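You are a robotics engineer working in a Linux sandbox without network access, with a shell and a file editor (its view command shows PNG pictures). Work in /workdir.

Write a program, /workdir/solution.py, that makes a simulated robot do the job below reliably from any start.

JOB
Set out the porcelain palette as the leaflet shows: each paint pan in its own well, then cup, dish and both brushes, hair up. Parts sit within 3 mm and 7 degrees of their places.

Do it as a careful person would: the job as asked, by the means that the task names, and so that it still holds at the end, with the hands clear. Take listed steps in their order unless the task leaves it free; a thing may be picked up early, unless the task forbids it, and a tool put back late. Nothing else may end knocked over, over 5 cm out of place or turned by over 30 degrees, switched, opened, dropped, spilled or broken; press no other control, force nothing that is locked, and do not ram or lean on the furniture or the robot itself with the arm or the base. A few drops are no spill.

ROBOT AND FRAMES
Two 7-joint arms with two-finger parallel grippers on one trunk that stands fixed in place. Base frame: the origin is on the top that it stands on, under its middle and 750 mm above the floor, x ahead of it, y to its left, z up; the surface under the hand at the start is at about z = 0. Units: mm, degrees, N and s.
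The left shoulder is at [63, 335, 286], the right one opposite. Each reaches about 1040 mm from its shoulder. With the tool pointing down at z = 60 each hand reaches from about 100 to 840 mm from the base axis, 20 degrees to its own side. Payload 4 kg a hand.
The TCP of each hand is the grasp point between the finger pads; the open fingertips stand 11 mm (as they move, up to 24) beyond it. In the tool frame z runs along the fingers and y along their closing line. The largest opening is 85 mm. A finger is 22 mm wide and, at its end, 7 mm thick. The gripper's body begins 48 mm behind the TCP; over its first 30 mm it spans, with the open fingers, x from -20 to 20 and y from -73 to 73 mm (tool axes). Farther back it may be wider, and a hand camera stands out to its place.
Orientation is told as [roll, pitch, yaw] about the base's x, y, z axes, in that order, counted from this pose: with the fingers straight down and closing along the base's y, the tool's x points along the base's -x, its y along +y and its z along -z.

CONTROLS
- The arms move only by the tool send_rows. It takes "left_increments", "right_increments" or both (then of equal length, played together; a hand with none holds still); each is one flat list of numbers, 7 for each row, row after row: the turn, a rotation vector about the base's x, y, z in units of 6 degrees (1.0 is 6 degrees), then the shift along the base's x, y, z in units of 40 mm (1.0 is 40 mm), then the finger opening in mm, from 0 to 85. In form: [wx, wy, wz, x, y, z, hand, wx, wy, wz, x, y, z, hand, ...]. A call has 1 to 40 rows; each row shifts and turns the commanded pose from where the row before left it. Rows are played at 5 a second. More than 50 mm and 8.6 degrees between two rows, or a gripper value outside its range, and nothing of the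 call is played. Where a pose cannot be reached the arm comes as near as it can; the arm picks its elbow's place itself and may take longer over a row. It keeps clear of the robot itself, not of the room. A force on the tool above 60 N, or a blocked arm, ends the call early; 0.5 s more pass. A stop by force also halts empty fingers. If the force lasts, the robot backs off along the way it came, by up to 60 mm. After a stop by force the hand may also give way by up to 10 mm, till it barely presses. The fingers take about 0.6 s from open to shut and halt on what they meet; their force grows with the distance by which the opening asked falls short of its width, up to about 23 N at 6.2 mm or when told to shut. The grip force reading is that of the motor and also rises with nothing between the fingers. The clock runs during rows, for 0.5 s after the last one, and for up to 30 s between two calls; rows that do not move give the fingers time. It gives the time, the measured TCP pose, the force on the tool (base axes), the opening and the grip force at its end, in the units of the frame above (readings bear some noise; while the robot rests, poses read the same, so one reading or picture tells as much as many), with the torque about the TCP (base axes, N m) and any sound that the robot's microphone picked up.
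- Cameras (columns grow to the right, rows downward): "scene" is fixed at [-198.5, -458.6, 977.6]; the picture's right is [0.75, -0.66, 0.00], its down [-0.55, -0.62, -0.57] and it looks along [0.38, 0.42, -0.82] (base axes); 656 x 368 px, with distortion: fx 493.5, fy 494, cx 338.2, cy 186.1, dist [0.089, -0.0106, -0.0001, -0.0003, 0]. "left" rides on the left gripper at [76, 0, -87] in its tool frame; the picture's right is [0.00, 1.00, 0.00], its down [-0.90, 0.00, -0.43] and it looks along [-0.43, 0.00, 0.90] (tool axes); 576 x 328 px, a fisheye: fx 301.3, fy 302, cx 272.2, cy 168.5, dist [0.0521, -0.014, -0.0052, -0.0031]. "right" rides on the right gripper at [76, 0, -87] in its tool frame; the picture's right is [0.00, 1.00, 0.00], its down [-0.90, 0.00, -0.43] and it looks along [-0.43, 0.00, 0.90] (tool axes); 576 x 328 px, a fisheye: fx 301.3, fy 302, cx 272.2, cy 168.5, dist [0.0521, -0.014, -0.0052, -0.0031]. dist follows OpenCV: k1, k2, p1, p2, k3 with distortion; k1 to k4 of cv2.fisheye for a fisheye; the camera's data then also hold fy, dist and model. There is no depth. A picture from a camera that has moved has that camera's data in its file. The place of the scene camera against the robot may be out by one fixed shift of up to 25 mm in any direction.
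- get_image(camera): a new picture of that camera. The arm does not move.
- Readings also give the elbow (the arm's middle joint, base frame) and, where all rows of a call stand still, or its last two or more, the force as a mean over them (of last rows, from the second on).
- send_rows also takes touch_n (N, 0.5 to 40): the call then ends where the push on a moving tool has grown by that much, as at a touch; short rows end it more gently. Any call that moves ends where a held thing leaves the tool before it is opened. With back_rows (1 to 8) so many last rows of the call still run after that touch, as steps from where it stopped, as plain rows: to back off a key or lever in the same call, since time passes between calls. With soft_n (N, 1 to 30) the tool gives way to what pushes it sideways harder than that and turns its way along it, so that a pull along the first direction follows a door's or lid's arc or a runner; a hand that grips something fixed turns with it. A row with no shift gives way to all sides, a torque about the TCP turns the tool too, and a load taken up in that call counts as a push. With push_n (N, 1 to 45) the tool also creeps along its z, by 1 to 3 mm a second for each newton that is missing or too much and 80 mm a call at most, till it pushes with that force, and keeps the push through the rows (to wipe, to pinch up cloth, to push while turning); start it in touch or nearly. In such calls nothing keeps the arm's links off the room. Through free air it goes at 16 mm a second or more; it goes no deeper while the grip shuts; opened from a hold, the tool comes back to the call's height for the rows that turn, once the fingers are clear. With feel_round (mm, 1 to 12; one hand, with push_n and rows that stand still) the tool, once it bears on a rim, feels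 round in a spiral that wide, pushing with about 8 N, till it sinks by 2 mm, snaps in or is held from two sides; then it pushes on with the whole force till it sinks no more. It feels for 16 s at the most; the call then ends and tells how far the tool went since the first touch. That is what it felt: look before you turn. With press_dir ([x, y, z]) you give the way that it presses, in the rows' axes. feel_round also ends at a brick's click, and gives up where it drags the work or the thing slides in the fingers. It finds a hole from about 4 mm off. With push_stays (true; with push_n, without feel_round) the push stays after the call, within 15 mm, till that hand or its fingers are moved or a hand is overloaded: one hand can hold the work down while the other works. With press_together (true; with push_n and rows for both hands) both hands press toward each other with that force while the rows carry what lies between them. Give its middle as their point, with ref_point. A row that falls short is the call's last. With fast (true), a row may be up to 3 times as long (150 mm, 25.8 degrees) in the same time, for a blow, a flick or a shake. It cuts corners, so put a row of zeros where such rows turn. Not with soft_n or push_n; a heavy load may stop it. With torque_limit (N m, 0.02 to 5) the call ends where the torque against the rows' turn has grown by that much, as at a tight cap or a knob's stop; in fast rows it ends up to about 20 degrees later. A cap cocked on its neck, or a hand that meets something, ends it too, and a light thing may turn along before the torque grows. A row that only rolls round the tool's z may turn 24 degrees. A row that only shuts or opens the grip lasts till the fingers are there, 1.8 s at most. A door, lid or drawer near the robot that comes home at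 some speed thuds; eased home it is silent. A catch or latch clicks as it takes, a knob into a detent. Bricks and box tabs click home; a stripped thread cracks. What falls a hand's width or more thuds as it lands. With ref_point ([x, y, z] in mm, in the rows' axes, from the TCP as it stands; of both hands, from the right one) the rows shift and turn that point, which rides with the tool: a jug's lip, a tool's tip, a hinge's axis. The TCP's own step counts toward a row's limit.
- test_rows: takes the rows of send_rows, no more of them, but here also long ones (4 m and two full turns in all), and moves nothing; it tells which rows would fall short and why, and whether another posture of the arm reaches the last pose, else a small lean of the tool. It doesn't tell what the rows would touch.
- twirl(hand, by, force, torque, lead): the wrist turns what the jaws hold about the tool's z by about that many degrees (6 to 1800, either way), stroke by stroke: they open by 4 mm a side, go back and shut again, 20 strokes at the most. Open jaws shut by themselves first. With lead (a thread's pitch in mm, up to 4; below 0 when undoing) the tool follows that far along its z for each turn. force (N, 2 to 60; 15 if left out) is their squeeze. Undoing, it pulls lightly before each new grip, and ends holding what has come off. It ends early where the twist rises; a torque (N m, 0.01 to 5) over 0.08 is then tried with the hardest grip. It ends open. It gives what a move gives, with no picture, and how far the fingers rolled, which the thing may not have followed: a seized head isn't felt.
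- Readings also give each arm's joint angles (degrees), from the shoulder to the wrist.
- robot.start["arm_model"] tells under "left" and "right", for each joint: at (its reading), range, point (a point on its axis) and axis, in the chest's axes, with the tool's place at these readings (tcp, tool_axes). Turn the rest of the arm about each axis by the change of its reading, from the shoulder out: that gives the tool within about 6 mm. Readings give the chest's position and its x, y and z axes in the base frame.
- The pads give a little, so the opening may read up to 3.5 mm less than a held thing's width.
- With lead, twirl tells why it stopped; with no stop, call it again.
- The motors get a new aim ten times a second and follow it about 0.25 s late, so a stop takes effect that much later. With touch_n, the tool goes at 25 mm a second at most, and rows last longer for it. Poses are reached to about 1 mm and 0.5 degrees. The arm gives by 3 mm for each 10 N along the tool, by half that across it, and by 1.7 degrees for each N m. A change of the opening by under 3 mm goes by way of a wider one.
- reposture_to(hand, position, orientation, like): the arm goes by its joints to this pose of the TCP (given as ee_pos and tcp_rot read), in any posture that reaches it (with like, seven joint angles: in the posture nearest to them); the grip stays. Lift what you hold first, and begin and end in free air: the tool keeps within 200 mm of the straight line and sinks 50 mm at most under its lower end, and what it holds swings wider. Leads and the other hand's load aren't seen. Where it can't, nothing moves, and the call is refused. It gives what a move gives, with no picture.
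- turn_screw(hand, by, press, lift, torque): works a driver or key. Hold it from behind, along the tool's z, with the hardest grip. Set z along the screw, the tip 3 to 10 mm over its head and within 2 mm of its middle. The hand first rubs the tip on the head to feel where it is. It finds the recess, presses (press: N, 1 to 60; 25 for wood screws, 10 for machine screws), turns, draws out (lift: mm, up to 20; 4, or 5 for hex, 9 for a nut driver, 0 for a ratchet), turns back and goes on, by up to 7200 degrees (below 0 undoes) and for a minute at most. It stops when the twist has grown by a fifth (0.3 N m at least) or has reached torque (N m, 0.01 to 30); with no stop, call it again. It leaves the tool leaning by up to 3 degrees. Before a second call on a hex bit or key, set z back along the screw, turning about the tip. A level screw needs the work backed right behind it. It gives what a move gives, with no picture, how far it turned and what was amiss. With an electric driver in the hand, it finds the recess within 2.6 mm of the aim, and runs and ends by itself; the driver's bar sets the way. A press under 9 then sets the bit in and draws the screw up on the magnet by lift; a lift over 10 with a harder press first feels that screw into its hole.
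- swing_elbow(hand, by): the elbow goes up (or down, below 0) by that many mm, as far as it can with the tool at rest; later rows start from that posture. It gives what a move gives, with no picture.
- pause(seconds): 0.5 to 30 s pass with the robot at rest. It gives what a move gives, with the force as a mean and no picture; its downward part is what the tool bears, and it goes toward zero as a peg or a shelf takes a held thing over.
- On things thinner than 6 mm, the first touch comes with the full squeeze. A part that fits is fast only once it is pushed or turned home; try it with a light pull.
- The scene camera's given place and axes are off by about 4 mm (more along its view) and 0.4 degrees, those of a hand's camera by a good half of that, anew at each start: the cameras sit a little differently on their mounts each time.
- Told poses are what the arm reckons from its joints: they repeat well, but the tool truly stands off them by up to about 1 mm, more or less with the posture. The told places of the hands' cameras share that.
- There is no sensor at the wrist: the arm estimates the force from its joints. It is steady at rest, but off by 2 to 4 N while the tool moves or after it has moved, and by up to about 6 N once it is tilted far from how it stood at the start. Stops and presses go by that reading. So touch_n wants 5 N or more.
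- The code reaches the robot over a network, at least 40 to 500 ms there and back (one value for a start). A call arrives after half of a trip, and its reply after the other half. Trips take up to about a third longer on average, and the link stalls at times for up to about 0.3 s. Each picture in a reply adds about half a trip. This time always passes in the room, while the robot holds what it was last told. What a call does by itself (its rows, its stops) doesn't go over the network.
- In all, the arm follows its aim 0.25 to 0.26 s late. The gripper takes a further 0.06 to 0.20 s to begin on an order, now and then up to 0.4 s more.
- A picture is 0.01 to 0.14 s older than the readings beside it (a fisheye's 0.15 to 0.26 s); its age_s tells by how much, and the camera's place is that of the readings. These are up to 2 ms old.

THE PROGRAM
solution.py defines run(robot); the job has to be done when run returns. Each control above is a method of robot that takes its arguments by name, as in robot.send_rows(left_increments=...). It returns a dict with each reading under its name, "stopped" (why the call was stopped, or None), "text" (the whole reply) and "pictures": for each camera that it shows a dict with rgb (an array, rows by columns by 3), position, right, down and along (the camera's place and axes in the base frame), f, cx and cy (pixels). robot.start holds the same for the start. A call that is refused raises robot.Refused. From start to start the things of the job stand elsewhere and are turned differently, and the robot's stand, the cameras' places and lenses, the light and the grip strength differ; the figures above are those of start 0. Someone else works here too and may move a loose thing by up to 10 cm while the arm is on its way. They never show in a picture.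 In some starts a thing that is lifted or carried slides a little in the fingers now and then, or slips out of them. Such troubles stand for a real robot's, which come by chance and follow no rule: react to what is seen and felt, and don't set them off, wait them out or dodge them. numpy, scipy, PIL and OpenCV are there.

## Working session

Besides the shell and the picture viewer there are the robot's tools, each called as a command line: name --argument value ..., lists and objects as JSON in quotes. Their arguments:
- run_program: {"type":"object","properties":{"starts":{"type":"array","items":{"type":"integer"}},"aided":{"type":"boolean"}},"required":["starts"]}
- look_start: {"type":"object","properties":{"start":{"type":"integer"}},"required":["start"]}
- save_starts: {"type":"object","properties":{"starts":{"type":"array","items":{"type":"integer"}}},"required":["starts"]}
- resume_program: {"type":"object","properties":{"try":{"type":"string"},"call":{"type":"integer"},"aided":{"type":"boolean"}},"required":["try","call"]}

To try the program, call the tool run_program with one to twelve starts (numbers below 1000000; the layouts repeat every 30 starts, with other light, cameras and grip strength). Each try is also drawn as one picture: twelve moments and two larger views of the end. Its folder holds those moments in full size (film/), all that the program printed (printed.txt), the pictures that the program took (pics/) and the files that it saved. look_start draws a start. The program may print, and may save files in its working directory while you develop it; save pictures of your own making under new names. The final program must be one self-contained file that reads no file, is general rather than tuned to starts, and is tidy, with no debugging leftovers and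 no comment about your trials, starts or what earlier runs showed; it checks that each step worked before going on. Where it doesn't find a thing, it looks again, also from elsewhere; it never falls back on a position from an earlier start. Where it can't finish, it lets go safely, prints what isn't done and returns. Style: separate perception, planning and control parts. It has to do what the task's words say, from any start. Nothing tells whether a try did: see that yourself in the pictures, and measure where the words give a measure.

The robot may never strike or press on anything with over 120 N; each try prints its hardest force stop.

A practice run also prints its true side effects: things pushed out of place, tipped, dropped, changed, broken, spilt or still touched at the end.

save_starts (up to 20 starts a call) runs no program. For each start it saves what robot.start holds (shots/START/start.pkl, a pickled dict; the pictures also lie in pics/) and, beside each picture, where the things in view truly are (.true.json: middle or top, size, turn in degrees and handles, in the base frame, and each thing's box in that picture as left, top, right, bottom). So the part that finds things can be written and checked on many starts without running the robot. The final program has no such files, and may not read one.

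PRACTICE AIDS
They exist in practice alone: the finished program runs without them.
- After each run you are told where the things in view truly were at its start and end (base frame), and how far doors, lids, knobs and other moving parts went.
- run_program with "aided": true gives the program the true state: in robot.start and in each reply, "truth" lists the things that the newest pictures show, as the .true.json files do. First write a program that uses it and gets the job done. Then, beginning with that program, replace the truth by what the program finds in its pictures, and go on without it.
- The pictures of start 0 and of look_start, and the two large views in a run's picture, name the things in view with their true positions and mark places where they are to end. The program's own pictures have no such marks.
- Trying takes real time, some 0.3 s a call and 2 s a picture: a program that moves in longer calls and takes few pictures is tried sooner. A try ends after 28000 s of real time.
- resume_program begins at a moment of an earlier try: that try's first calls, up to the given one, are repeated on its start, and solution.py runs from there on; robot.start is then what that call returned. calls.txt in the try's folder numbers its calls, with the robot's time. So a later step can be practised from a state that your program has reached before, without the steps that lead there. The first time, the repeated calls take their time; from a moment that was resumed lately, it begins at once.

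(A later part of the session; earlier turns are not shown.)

```bash
cd /workdir && ls -la . src dev && wc -l src/*.py && cat src/60_control.py
```

```text
.:
total 152
drwxr-xr-x 10 agent agent   4096 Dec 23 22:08 .
drwxr-xr-x 22 root  root    4096 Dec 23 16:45 ..
drwxr-xr-x  2 agent agent   4096 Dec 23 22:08 __pycache__
drwxr-xr-x  2 agent agent   4096 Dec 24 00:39 dev
drwxr-xr-x  2 agent agent   4096 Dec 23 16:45 pics
drwxr-xr-x 85 agent agent   4096 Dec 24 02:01 runs
drwxr-xr-x 32 agent agent   4096 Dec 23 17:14 shots
-rw-r--r--  1 agent agent 109382 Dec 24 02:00 solution.py
drwxr-xr-x  2 agent agent   4096 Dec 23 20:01 src
drwxr-xr-x  3 agent agent   4096 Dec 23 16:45 start0
drwxr-xr-x  2 agent agent   4096 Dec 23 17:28 view

dev:
total 2484
drwxr-xr-x  2 agent agent    4096 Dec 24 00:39 .
drwxr-xr-x 10 agent agent    4096 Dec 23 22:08 ..
-rw-r--r--  1 agent agent    4369 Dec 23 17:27 ba.py
-rw-r--r--  1 agent agent    7344 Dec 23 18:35 ba2.py
-rw-r--r--  1 agent agent     986 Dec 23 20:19 brief.py
-rw-r--r--  1 agent agent     454 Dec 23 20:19 build.py
-rw-r--r--  1 agent agent     967 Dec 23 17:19 cam.py
-rw-r--r--  1 agent agent    2683 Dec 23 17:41 colfit.py
-rw-r--r--  1 agent agent     800 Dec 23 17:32 collect.py
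-rw-r--r--  1 agent agent  109093 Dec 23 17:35 colors.pkl
-rw-r--r--  1 agent agent    1504 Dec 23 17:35 colors.py
-rw-r--r--  1 agent agent    1158 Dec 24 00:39 drops.py
-rw-r--r--  1 agent agent   23682 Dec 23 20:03 e1.py
-rw-r--r--  1 agent agent    1648 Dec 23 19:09 e_post.py
-rw-r--r--  1 agent agent     303 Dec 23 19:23 ed.py
-rw-r--r--  1 agent agent     503 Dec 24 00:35 endsheet.py
-rw-r--r--  1 agent agent     190 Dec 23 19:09 exp.py
-rw-r--r--  1 agent agent    1239 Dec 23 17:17 explore_base.py
-rw-r--r--  1 agent agent    5951 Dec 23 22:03 hooks.py
-rw-r--r--  1 agent agent    2844 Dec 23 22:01 lib.py
-rw-r--r--  1 agent agent    2132 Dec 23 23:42 lint.py
-rw-r--r--  1 agent agent     445 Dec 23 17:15 mont.py
-rw-r--r--  1 agent agent 2228815 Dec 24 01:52 seat.pkl
-rw-r--r--  1 agent agent    1893 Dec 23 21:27 seatdata.py
-rw-r--r--  1 agent agent     370 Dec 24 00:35 sheet.py
-rw-r--r--  1 agent agent    2276 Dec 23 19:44 t_brush.py
-rw-r--r--  1 agent agent    1038 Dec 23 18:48 t_cal.py
-rw-r--r--  1 agent agent    1135 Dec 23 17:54 t_crop.py
-rw-r--r--  1 agent agent     837 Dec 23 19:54 t_felt.py
-rw-r--r--  1 agent agent    1814 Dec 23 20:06 t_held.py
-rw-r--r--  1 agent agent    2148 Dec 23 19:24 t_plan.py
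-rw-r--r--  1 agent agent    1457 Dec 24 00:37 t_prior.py
-rw-r--r--  1 agent agent     383 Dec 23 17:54 t_prof.py
-rw-r--r--  1 agent agent    1159 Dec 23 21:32 t_reach.py
-rw-r--r--  1 agent agent    2538 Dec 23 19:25 t_reg.py
-rw-r--r--  1 agent agent    1007 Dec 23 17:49 t_room.py
-rw-r--r--  1 agent agent    1847 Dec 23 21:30 t_seat.py
-rw-r--r--  1 agent agent     747 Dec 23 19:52 t_slide.py
-rw-r--r--  1 agent agent    2279 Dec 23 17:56 t_spot.py
-rw-r--r--  1 agent agent     909 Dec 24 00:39 t_stuck.py
-rw-r--r--  1 agent agent    2106 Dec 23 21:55 t_weak.py
-rw-r--r--  1 agent agent     701 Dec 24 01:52 t_x.py
-rw-r--r--  1 agent agent     304 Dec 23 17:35 truth.py

src:
total 136
drwxr-xr-x  2 agent agent  4096 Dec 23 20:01 .
drwxr-xr-x 10 agent agent  4096 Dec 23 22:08 ..
-rw-r--r--  1 agent agent   508 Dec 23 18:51 00_head.py
-rw-r--r--  1 agent agent  3436 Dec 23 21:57 10_geometry.py
-rw-r--r--  1 agent agent  4654 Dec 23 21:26 20_facts.py
-rw-r--r--  1 agent agent  5721 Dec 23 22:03 30_pictures.py
-rw-r--r--  1 agent agent 11823 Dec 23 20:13 32_outlines.py
-rw-r--r--  1 agent agent 13955 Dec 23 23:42 34_search.py
-rw-r--r--  1 agent agent  5830 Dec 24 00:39 36_strays.py
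-rw-r--r--  1 agent agent 11790 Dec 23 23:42 40_world.py
-rw-r--r--  1 agent agent 23037 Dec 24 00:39 50_planning.py
-rw-r--r--  1 agent agent  5920 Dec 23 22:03 60_control.py
-rw-r--r--  1 agent agent 22212 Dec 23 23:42 70_job.py
    16 src/00_head.py
   117 src/10_geometry.py
   104 src/20_facts.py
   148 src/30_pictures.py
   253 src/32_outlines.py
   271 src/34_search.py
    97 src/36_strays.py
   224 src/40_world.py
   440 src/50_planning.py
   152 src/60_control.py
   467 src/70_job.py
  2289 total
# ----------------------------------------------------------------------------
# Control
# ----------------------------------------------------------------------------

ROW_SHIFT, ROW_TURN, MOST_ROWS = 40.0, 6.0, 40
HOME_JOINTS = [0, -5, 0, 85, 0, 100, 0]


class Setback(Exception):
    """A step didn't work out; the part at hand has to be looked for and tried anew."""


class OutOfReach(Setback):
    """The arm can't make a move that was planned."""


class Misgrip(Setback):
    """The fingers didn't find the part as it was seen."""


class Slipped(Setback):
    """A part has left the fingers."""


class Stuck(Setback):
    """No hand can take a part from where it is."""


class Jammed(Setback):
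    """A part, held as it is, doesn't go into its seat."""


class Hand:
    """One arm with its gripper and camera. Every move starts from the measured pose."""

    def __init__(self, robot, side):
        self.robot, self.side = robot, side
        self.reply = robot.start
        self.asked_opening = FULL_OPENING
        picture = robot.start["pictures"].get(side) or robot.get_image(camera=side)["pictures"][side]
        self.camera = Camera(picture, self.pose)
        self.load = None

    def reading(self, name):
        return self.reply[f"{self.side}_{name}"]

    @property
    def pose(self):
        axes = Rotation.from_euler("xyz", self.reading("tcp_rot"), degrees=True).as_matrix()
        return make_pose(self.reading("ee_pos"), axes) @ TOOL_DOWN

    @property
    def stance(self):
        return stance_of(self.pose, self.side)

    @property
    def width(self):
        return float(self.reading("grip_width"))

    @property
    def eye(self):
        return place_of(self.pose @ self.camera.mount)

    def holds(self):
        return self.load is not None and self.width > self.load.width - 4.5

    def balls(self, opening=None):
        """The room that the hand takes up, with what it holds."""
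        return hand_balls(max(self.width, opening or 0)) if self.load is None else self.load.balls

    def is_parked(self):
        return np.abs(self.stance - parking_stance(self.side)).max() < 5

    def is_wound_up(self):
        """Whether the arm's own choices have taken it far from the posture that is planned with."""
        upright_elbow = arm_posture(self.side, self.stance[None])[1][0]
        return abs(self.reading("joint angles")[2]) > 55 or np.linalg.norm(upright_elbow - self.reading("elbow")) > 130

    def command(self, control, **arguments):
        try:
            self.reply = control(**arguments)
        except self.robot.Refused as refusal:
            raise OutOfReach(f"the {self.side} arm refused: {refusal}") from None

    def look(self):
        picture = self.robot.get_image(camera=self.side)["pictures"][self.side]
        return View(self.camera, self.pose, self.width, picture["rgb"])

    def rows(self, poses, opening):
        rows = []
        for start, end in zip([self.pose, *poses], poses):
            rows.append([*turn_between(start, end) / ROW_TURN, *(end - start)[:3, 3] / ROW_SHIFT, opening])
        return rows

    def increments(self, rows):
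        return {f"{self.side}_increments": [round(float(value), 5) for row in rows for value in row]}

    def send(self, rows, **options):
        """Plays rows and tells why they were stopped, or None."""
        for first in range(0, len(rows), MOST_ROWS):
            self.command(self.robot.send_rows, **self.increments(rows[first:first + MOST_ROWS]), **options)
            if self.reply["stopped"]:
                break
        return self.reply["stopped"]

    def still(self, count):
        return [[0, 0, 0, 0, 0, 0, self.asked_opening]] * count

    def can_follow(self, path):
        """Asks the robot whether every stance of a path is within reach."""
        path = [self.stance, *path]
        coarse = (in_steps(path, 80 * scale, 20 * scale) for scale in itertools.count(1))
        poses = [tool_pose(step) for step in next(steps for steps in coarse if len(steps) <= MOST_ROWS)]
        try:
            return "every row is in reach" in self.robot.test_rows(**self.increments(self.rows(poses, 50)))
        except self.robot.Refused:
            return False

    def move(self, path, opening=None, step=36.0, settle=1, **options):
        """Follows a path of stances, easing into its end, and tells why it was stopped, or None."""
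        if opening is not None:
            self.asked_opening = opening
        steps = list(in_steps([self.stance, *path], step, 7.5))
        if step > 10:
            steps.insert(-1, 0.25 * [self.stance, *steps][-2] + 0.75 * steps[-1])
        rows = self.rows([tool_pose(stance) for stance in steps], self.asked_opening)
        return self.send(rows + self.still(settle), **options)

    def move_to_touch(self, path, step, force):
        return self.move(path, step=step, touch_n=force) is not None

    def lower_to_touch(self, stance, beyond):
        """Goes down gently, at most so far beyond a stance, and gives the height over it that is left."""
        self.move_to_touch([raised(stance, -beyond)], 2.0, 6)
        return self.stance[2] - stance[2]

    def set_fingers(self, opening):
        self.asked_opening = opening
        self.send(self.still(3))

    def feel_for_hole(self, radius):
        self.send(self.still(2), push_n=8, feel_round=radius, press_dir=[0, 0, -1])

    def unwind(self):
        """Goes by the joints, a little at a time, to the parking stance in the planned posture."""
        position = [float(value) for value in parking_stance(self.side)[:3]]
        joints = np.array(self.reading("joint angles"), float)
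        for like in np.linspace(joints, HOME_JOINTS, 2 + int(abs(joints[2]) / 60))[1:]:
            self.command(self.robot.reposture_to, hand=self.side, position=position, orientation=[0, 0, 180],
                         like=[round(float(angle), 1) for angle in like])
```

```bash
cd /workdir && cat src/70_job.py
```

```text
# ----------------------------------------------------------------------------
# The job
# ----------------------------------------------------------------------------

TRIES_PER_PART, LIKE_SETBACKS, SEARCHES, ROUNDS_PER_STAGE = 8, 3, 2, 3
CALIBRATION_VIEWS = ((235, -95), (175, -50), (175, 50), (235, 95))

# How far a part may be off in the fingers (see fit_held) when it has been gripped, carried or turned.
GRIPPED, CARRIED = (2, 0.1, 0.2, 0.1, 0.1, 0.1), (0.1, 0.05, 2.5, 0.1, 0.2, 0.1)
TURNED_UPRIGHT = (1, 0.2, 1.5, 0.1, 0.1, 0.1)


class Job:
    def __init__(self, robot):
        self.hands = {side: Hand(robot, side) for side in SIDES}
        self.world = None
        self.last_seen = {}
        self.vain_searches = dict.fromkeys(SEATS, 0)

    def carry_out(self):
        try:
            self.get_ready()
            due = []
            for stage in STAGES:
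                due += stage
                self.complete(due, stage)
        except Setback as setback:
            print(f"Giving up: {setback}")
        self.stand_down()

    def complete(self, due, stage):
        """Sets out the parts of a stage, and any earlier one that a review finds out of its seat."""
        for _ in range(ROUNDS_PER_STAGE):
            for name in due:
                if name not in self.world.placed and (name in stage or name in self.world.doubted):
                    self.set_out(name)
            self.review()
            if set(stage) <= set(self.world.placed) and not self.world.doubted:
                return

    def stand_down(self):
        """Gets the hands clear and tells what is done."""
        for hand in self.hands.values() if self.world else ():
            try:
                self.park(hand)
            except Setback as setback:
                print(f"Not parked: {setback}")
        undone = [name for name in SEATS if self.world is None or name not in self.world.placed]
        print(f"Not done: {', '.join(undone)}" if undone else "The palette is set out.")

    # Moving about

    def park(self, hand):
        """Takes a hand out of the way; if no route will do, straight up and then by the joints."""
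        if not hand.is_parked() and not self.take_route(hand, parking_stance(hand.side)):
            hand.move([raised(hand.stance, max(300 - hand.stance[2], 0))], step=25.0)
        if hand.load is None and (hand.is_wound_up() or not hand.is_parked()):
            hand.unwind()

    def call_up(self, side):
        """Gives one hand the table to itself."""
        for hand in self.hands.values():
            if hand.side != side or (hand.load is None and hand.is_wound_up()):
                self.park(hand)
        return self.hands[side]

    def take_route(self, hand, goal, opening=None, then=()):
        """Takes a hand to a stance, if there is a clear route from which it can go on to further stances."""
        planner = Planner(self.world, hand.load and hand.load.part)
        for path in itertools.islice(planner.routes(hand.side, hand.stance, goal, hand.balls(opening)), 0, 12, 4):
            if hand.can_follow([*path, *then]):
                stop = hand.move(path, opening, step=40.0 if hand.load is None else 24.0)
                self.check_load(hand)
                if stop or gap_between(hand.pose, tool_pose(goal)) > 5:
                    raise Setback(f"the {hand.side} hand was held up on its way: {stop}")
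                return True
        return False

    def travel(self, hand, goal, opening=None, then=()):
        """Takes a hand to a stance, if need be by way of its parking stance."""
        if self.take_route(hand, goal, opening, then):
            return
        if hand.load is None and not hand.is_parked():
            self.park(hand)
            if self.take_route(hand, goal, opening, then):
                return
        raise OutOfReach(f"the {hand.side} hand has no way there")

    def look_from(self, hand, stances):
        """A view from the first of some stances that a hand can get to, or None."""
        for stance in itertools.islice(stances, 4):
            try:
                self.travel(hand, stance, FULL_OPENING if hand.load is None else None)
                return hand.look()
            except OutOfReach:
                continue
        return None

    def look_at(self, side, point, height, spin=0.0, lean=5.0):
        return self.look_from(self.call_up(side), Planner(self.world).viewpoints(side, point, height, spin, lean))

    def side_for(self, point):
        """The side that a point is on; near the middle, that of the hand which is at work."""
        at_work = [side for side, hand in self.hands.items() if not hand.is_parked()]
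        return at_work[0] if at_work and abs(point[1]) < 120 else "left" if point[1] > 0 else "right"

    def look_around(self, point, height, spins, lean):
        side = self.side_for(point)
        views = [self.look_at(side, point, height, spin, lean) for spin in spins]
        return [view for view in views if view is not None]

    # Getting to know the table

    def get_ready(self):
        for hand in sorted(self.hands.values(), key=lambda hand: -SIDES[hand.side] * hand.stance[1]):
            above = np.r_[hand.stance[:2] - (20, 0), max(hand.stance[2], 380), hand.stance[3:]]
            hand.move([above, np.r_[400, SIDES[hand.side] * 320, 420, above[3:]]])
            hand.unwind()
        views = self.survey(0.0)
        self.world = lay_of_the_land(views)
        if self.world is None:
            views += self.survey(60.0)
            self.world = lay_of_the_land(views)
        if self.world is None:
            raise Setback("the palette or the leaflet is nowhere to be seen")
        for side in reversed(SIDES):
            self.calibrate_camera(side)
        for view in views:
            self.world.take_in(view)
        for name in self.world.missing():
            self.locate(name)

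    def survey(self, higher):
        views = []
        for hand in self.hands.values():
            for stance in survey_stances(hand.side):
                hand.move([raised(stance, higher)])
                views.append(hand.look())
            hand.move([parking_stance(hand.side)])
        return views

    def calibrate_camera(self, side):
        world = self.world
        for higher in (0, 50):
            views = [self.look_at(side, place_of(world.palette), height + higher, spin)
                     for height, spin in CALIBRATION_VIEWS]
            views = [view for view in views if view is not None]
            if len(views) < 2:
                continue
            found = find_palette(views, world.table, world.fixed_screens())
            guesses = [guess @ turn(Z * angle) for guess in (world.palette, found) if guess is not None
                       for angle in (0, 180)]
            fit, mount = max((calibrate(views, guess, world.fixed_screens()) for guess in guesses),
                             key=lambda result: result[0].support)
            if fit.support > 0.5:
                world.palette, self.hands[side].camera.mount = levelled(fit.pose), mount
                return
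        raise Setback(f"the {side} camera gets no clear view of the palette")

    def relocate_palette(self, hand):
        """Looks for the palette from above, after it has been moved."""
        hand.move([raised(hand.stance, max(190 - hand.stance[2], 0))], step=25.0)
        self.check_load(hand)
        views = [hand.look()]
        for spin in (0, 70, -70, None):
            if self.world.search_palette(views):
                return
            view = None if spin is None else self.look_at(hand.side, place_of(self.world.palette), 330.0, spin)
            views += [view] * (view is not None)
        raise Setback("the palette is nowhere to be seen")

    def locate(self, name):
        """The part of that name, searched for if it isn't known; None if it is lost."""
        if self.world.part_named(name) is None and self.vain_searches[name] < SEARCHES:
            self.search(name, self.vain_searches[name])
            self.vain_searches[name] += self.world.part_named(name) is None
        return self.world.part_named(name)

    def search(self, name, attempt):
        """Looks from many places until a part is found, and closely at whatever might be it."""
        world, kind, followed = self.world, SEATS[name][0], []
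        spins = itertools.cycle(np.roll((0, 70, -70), attempt))
        for point, spin in zip(search_points(world.table, self.last_seen.get(name)), spins):
            for view in self.look_around(point, 300.0 - 50 * attempt, [spin], 5.0):
                world.take_in(view)
                if world.part_named(name) is None and name in self.last_seen:
                    if (pose := world.sight_stray([view], name, point, 200.0)) is not None:
                        self.examine(name, carry(pose, Z * kind.size[2] / 2))
            for hint in list(world.hints) if kind is PAN else ():
                if world.part_named(name) is None and all(np.linalg.norm(hint - other) > 30 for other in followed):
                    followed.append(hint)
                    self.examine(name, hint)
            if world.part_named(name) is not None:
                return

    def examine(self, name, point):
        """Looks from three sides at a place where a part may lie fallen."""
        views = self.look_around(point, 190.0, (-85, 0, 85), -10.0)
        for view in views:
            self.world.take_in(view)
        pose = self.world.sight_stray(views, name, point, 50.0 + max(SEATS[name][0].size) / 2)
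        self.note("stray", views, name, point, pose)
        if pose is not None:
            self.world.add_stray(name, pose)

    def votes_for_seated(self, name):
        """Looks at a part's seat from three sides; gives by how many the views that show it seated prevail."""
        kind = SEATS[name][0]
        middle, lean = carry(self.world.seat(name), Z * kind.size[2] / 2), -25.0 if kind is BRUSH else 0.0
        verdicts = [self.world.seating(view, name) for view in self.look_around(middle, 190.0, (-70, 0, 70), lean)]
        return verdicts.count(True) - verdicts.count(False)

    def doubt(self, name):
        print(f"{name}: it isn't in its seat")
        self.world.placed.remove(name)
        self.world.doubted.add(name)
        self.last_seen[name] = place_of(self.world.seat(name))

    def review(self):
        """Looks over the whole palette, and closely at each placed part that doesn't show in its seat."""
        world, middle = self.world, place_of(self.world.palette)
        views = self.look_around(middle, 300.0, (-40, 40), -10.0)
        if views and world.sight_palette(views[-1]) is None:
            self.relocate_palette(self.hands[self.side_for(middle)])
        for name in list(world.placed):
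            if not any(world.seating(view, name) for view in views) and self.votes_for_seated(name) < 0:
                self.doubt(name)

    def inspect(self, name, move):
        """Brings the hand that is to grip a part over it, and has a close look."""
        world, grasp = self.world, move.grasp
        part, hand = grasp.part, self.call_up(grasp.side)

        def shows_part(stance, opening=FULL_OPENING):
            view = View(hand.camera, tool_pose(stance), opening)
            return view.slant(part.middle()) < 45 and shows_whole(view, part.kind, part.pose, world.table_screens())

        if part.kind is not BRUSH and shows_part(grasp.hover, grasp.opening):
            self.travel(hand, grasp.hover, grasp.opening, then=move.course)
            view = hand.look()
        else:
            spin = np.clip(grasp.stance[3] - bearing_of(grasp.stance[:3] - SHOULDERS[hand.side]), -90, 90)
            stances = Planner(world).viewpoints(hand.side, part.middle(), 215.0, spin)
            view = self.look_from(hand, filter(shows_part, stances))
        if view is None:
            raise OutOfReach(f"the {hand.side} hand gets no close view")
        if part not in world.take_in(view):
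            world.forget(part)
            raise Setback("it isn't where it was seen")
        if world.part_named(name) is not part:
            raise Setback("close up, it has another colour")

    # Handling one part

    def set_out(self, name):
        """Brings one part into its seat, starting anew after each setback."""
        refused, setbacks, has_fallen = [], [], False
        for _ in range(TRIES_PER_PART):
            try:
                if (part := self.find_loose(name, has_fallen)) is None:
                    return
                has_fallen = False
                self.transfer(name, part, refused)
            except Setback as setback:
                print(f"{name}: {setback}")
                self.recover(name)
                has_fallen = isinstance(setback, Slipped)
                setbacks.append(type(setback))
                if max(setbacks.count(Stuck), setbacks.count(Jammed)) == LIKE_SETBACKS:
                    return
                if isinstance(setback, (Misgrip, Stuck)):
                    self.examine(name, self.last_seen[name])
                    self.world.forget_doubles()
            if name in self.world.placed:
                return

    def find_loose(self, name, has_fallen):
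        """The part of that name; None if it is lost, or turns out to sit in its seat."""
        if self.fell_into_seat(name) or (part := self.locate(name)) is None:
            return None
        if has_fallen and not part.astray:
            self.examine(name, part.middle())
            part = self.world.part_named(name) or part
        self.world.doubted.discard(name)
        self.last_seen[name] = part.middle()
        return None if part.astray and self.fell_into_seat(name) else part

    def fell_into_seat(self, name):
        """Checks whether a part that was last seen at its seat sits in it; if so, it counts as placed."""
        world, part = self.world, self.world.part_named(name)
        seat = world.seat(name)
        if part is None:
            likely = name in self.last_seen and np.linalg.norm((self.last_seen[name] - place_of(seat))[:2]) < 35
        else:
            likely = part.astray and gap_between(part.pose, seat) < 5 and tilt_of(part.pose) < 12
        if likely and self.votes_for_seated(name) >= 2:
            world.mark_placed(name, part)
        return name in world.placed

    def transfer(self, name, part, refused):
        """Picks a part up and puts it into its seat, or else nearer to it."""
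        move = self.prepare(name, part, refused)
        hand = self.hands[move.grasp.side]
        self.pick_up(hand, move.grasp)
        try:
            self.carry(hand, move.release)
            if move.seats:
                self.insert(hand, name)
            else:
                self.set_down(hand, move.release)
                self.last_seen[name] = part.middle()
        except (OutOfReach, Jammed):
            refused.append(move.grasp)
            raise

    def prepare(self, name, part, refused):
        """Inspects a part and has a hand hover over it; gives the move that this hand can make."""
        inspected = part.astray
        while True:
            now = {side: hand.stance for side, hand in self.hands.items()}
            move = Planner(self.world, part).next_move(self.world.seat(name), now, refused)
            if move is None:
                refused.clear()
                raise Stuck("no hand can take it to its place")
            try:
                if not inspected:
                    self.inspect(name, move)
                    inspected = True
                    continue
                hand, hover = self.call_up(move.grasp.side), move.grasp.hover
                if np.abs(hover - hand.stance).max() > 12 or not hand.can_follow([hover, *move.course]):
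                    self.travel(hand, hover, move.grasp.opening, then=move.course)
                return move
            except OutOfReach:
                refused.append(move.grasp)

    def pick_up(self, hand, grasp):
        part = grasp.part
        if hand.move([backed_off(grasp.stance, 45)], grasp.opening, settle=0):
            raise Misgrip("something is in the way")
        hand.move_to_touch([grasp.stance], 5.0, 9)
        if gap_between(hand.pose, tool_pose(grasp.stance)) > (5.0 if part.astray else 2.5):
            raise Misgrip("the fingers met something on their way down")
        hand.set_fingers(0.0)
        if not -4 < hand.width - grasp.width < (8 if part.astray else 2):
            raise Misgrip(f"the fingers closed to {hand.width:.1f} mm")
        hand.load = grasp
        grasp.stance, grasp.held = hand.stance, centred(inverse(hand.pose) @ part.pose, part.kind)
        if not part.astray:
            self.measure_load(hand, GRIPPED)

    def measure_load(self, hand, spread, blockers=()):
        """Looks at what a hand holds; gives the view and how well the part's edges agree with its pose."""
        view, load = hand.look(), hand.load
        fit = fit_held(view, load.part.kind, load.held, fingertip(load.width) - 5, spread, blockers)
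        self.note("held", view, hand, fit)
        load.held = inverse(view.tool) @ fit.pose
        return view, fit.support

    def check_load(self, hand):
        if hand.load is not None and not hand.holds():
            raise Slipped("it slipped from the fingers")

    def carry(self, hand, release):
        stop = hand.move([raised(hand.stance, LIFT)], step=15.0, settle=0)
        self.check_load(hand)
        if stop:
            raise Setback(f"it can't be lifted: {stop}")
        self.travel(hand, hand.load.waiting(release), then=[release])

    def set_down(self, hand, release):
        part = hand.load.part
        hand.move([raised(release, 25)], step=15.0, settle=0)
        hand.lower_to_touch(release, 8)
        self.check_load(hand)
        part.pose, part.astray = hand.pose @ hand.load.held, False
        if part.kind is not BRUSH:
            part.pose = flat_pose(*part.middle()[:2], 0, yaw_of(part.pose))
        self.let_go(hand)

    def let_go(self, hand):
        hand.set_fingers(release_opening(hand.load.width))
        hand.load = None
        stance = hand.stance
        hand.move([backed_off(stance, 12), backed_off(stance, HOVER_DISTANCE)], step=20.0)

    def insert(self, hand, name):
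        """Eases a held part into its seat, lets it go and checks how it sits."""
        world = self.world
        if not self.ease_in(hand, self.aim(hand, name)):
            raise Jammed("it doesn't go into its seat")
        world.mark_placed(name, hand.load.part)
        self.let_go(hand)
        view = hand.look()
        self.note("placed", view, name)
        if not world.seating(view, name) and self.votes_for_seated(name) < 0:
            self.doubt(name)

    def aim(self, hand, name):
        """Measures a held part and the palette in one picture; gives the stance that seats the part."""
        world, load = self.world, hand.load
        kind, as_gripped = load.part.kind, load.held
        for _ in range(3):
            view, _ = self.measure_load(hand, TURNED_UPRIGHT if kind is BRUSH else CARRIED)
            if kind is BRUSH and gap_between(load.held, as_gripped) > 1.6:
                raise Setback("it has shifted in the fingers")
            palette = world.sight_palette(view, [kind.box(view.tool @ load.held, 2)])
            if palette is not None:
                return load.stance_for(palette @ SEATS[name][1], hand.stance)
            self.relocate_palette(hand)
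            self.travel(hand, load.waiting(load.stance_for(world.seat(name), hand.stance)))
        raise Setback("the palette can't be made out")

    def ease_in(self, hand, target):
        """Lowers a part into its well or hole, and tells whether it is in."""
        kind = hand.load.part.kind
        depth = SOCKET_TOP - SOCKET_FLOOR if kind is BRUSH else PALETTE_TOP - WELL_FLOOR
        hand.move([raised(target, max(depth + 10, 25))], step=12.0, settle=0)
        if hand.move_to_touch([raised(target, depth + 4)], 5.0, 9):
            return False
        height = hand.lower_to_touch(target, 5)
        self.check_load(hand)
        self.note("touch", hand.stance - target)
        if height < depth / 2:
            return height > -3.5
        if kind is not BRUSH:
            target = aim_after_touch(target, hand.eye, hand.pose @ hand.load.held, kind, height - depth)
            hand.move([raised(hand.stance, 4), raised(target, depth + 4)], step=4.0, settle=0)
            height = hand.lower_to_touch(target, 5)
            self.note("again", hand.stance - target)
        if height > depth / 2:
            hand.feel_for_hole(3.5)
            self.note("felt", hand.stance - target, hand.reply["stopped"])
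        self.check_load(hand)
        off = (hand.stance - target)[:3]
        if off[2] > depth / 2 or np.linalg.norm(off[:2]) > 6:
            return False
        if kind is BRUSH:
            hand.move([raised(target, off[2] + 2)], step=1.5, settle=0)
            return hand.lower_to_touch(target, 8) < depth / 2
        _, support = self.measure_load(hand, CARRIED, [PALETTE.box(self.world.palette), *self.world.placed_boxes(1.0)])
        return support > (0.6 if kind is PAN else 0.3) and (hand.pose @ hand.load.held)[2, 3] < WELL_FLOOR + 3.5

    def note(self, *facts):
        pass

    def recover(self, name):
        """Puts back what a hand still holds, and gets the hands clear of the table."""
        for hand in self.hands.values():
            if hand.holds():
                try:
                    self.carry(hand, hand.load.stance)
                    self.set_down(hand, hand.load.stance)
                except Setback as setback:
                    print(f"{name}: {setback}")
            if hand.load is not None:
                self.last_seen[name] = place_of(hand.pose)
                self.world.forget(hand.load.part)
                hand.load = None
                self.note("lost", hand.look(), hand)
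            if hand.stance[2] < 120:
                hand.set_fingers(max(hand.width + 9, 30.0) if hand.asked_opening == 0 else hand.asked_opening)
                hand.move([raised(hand.stance, 70)], step=20.0)


def run(robot):
    Job(robot).carry_out()
```

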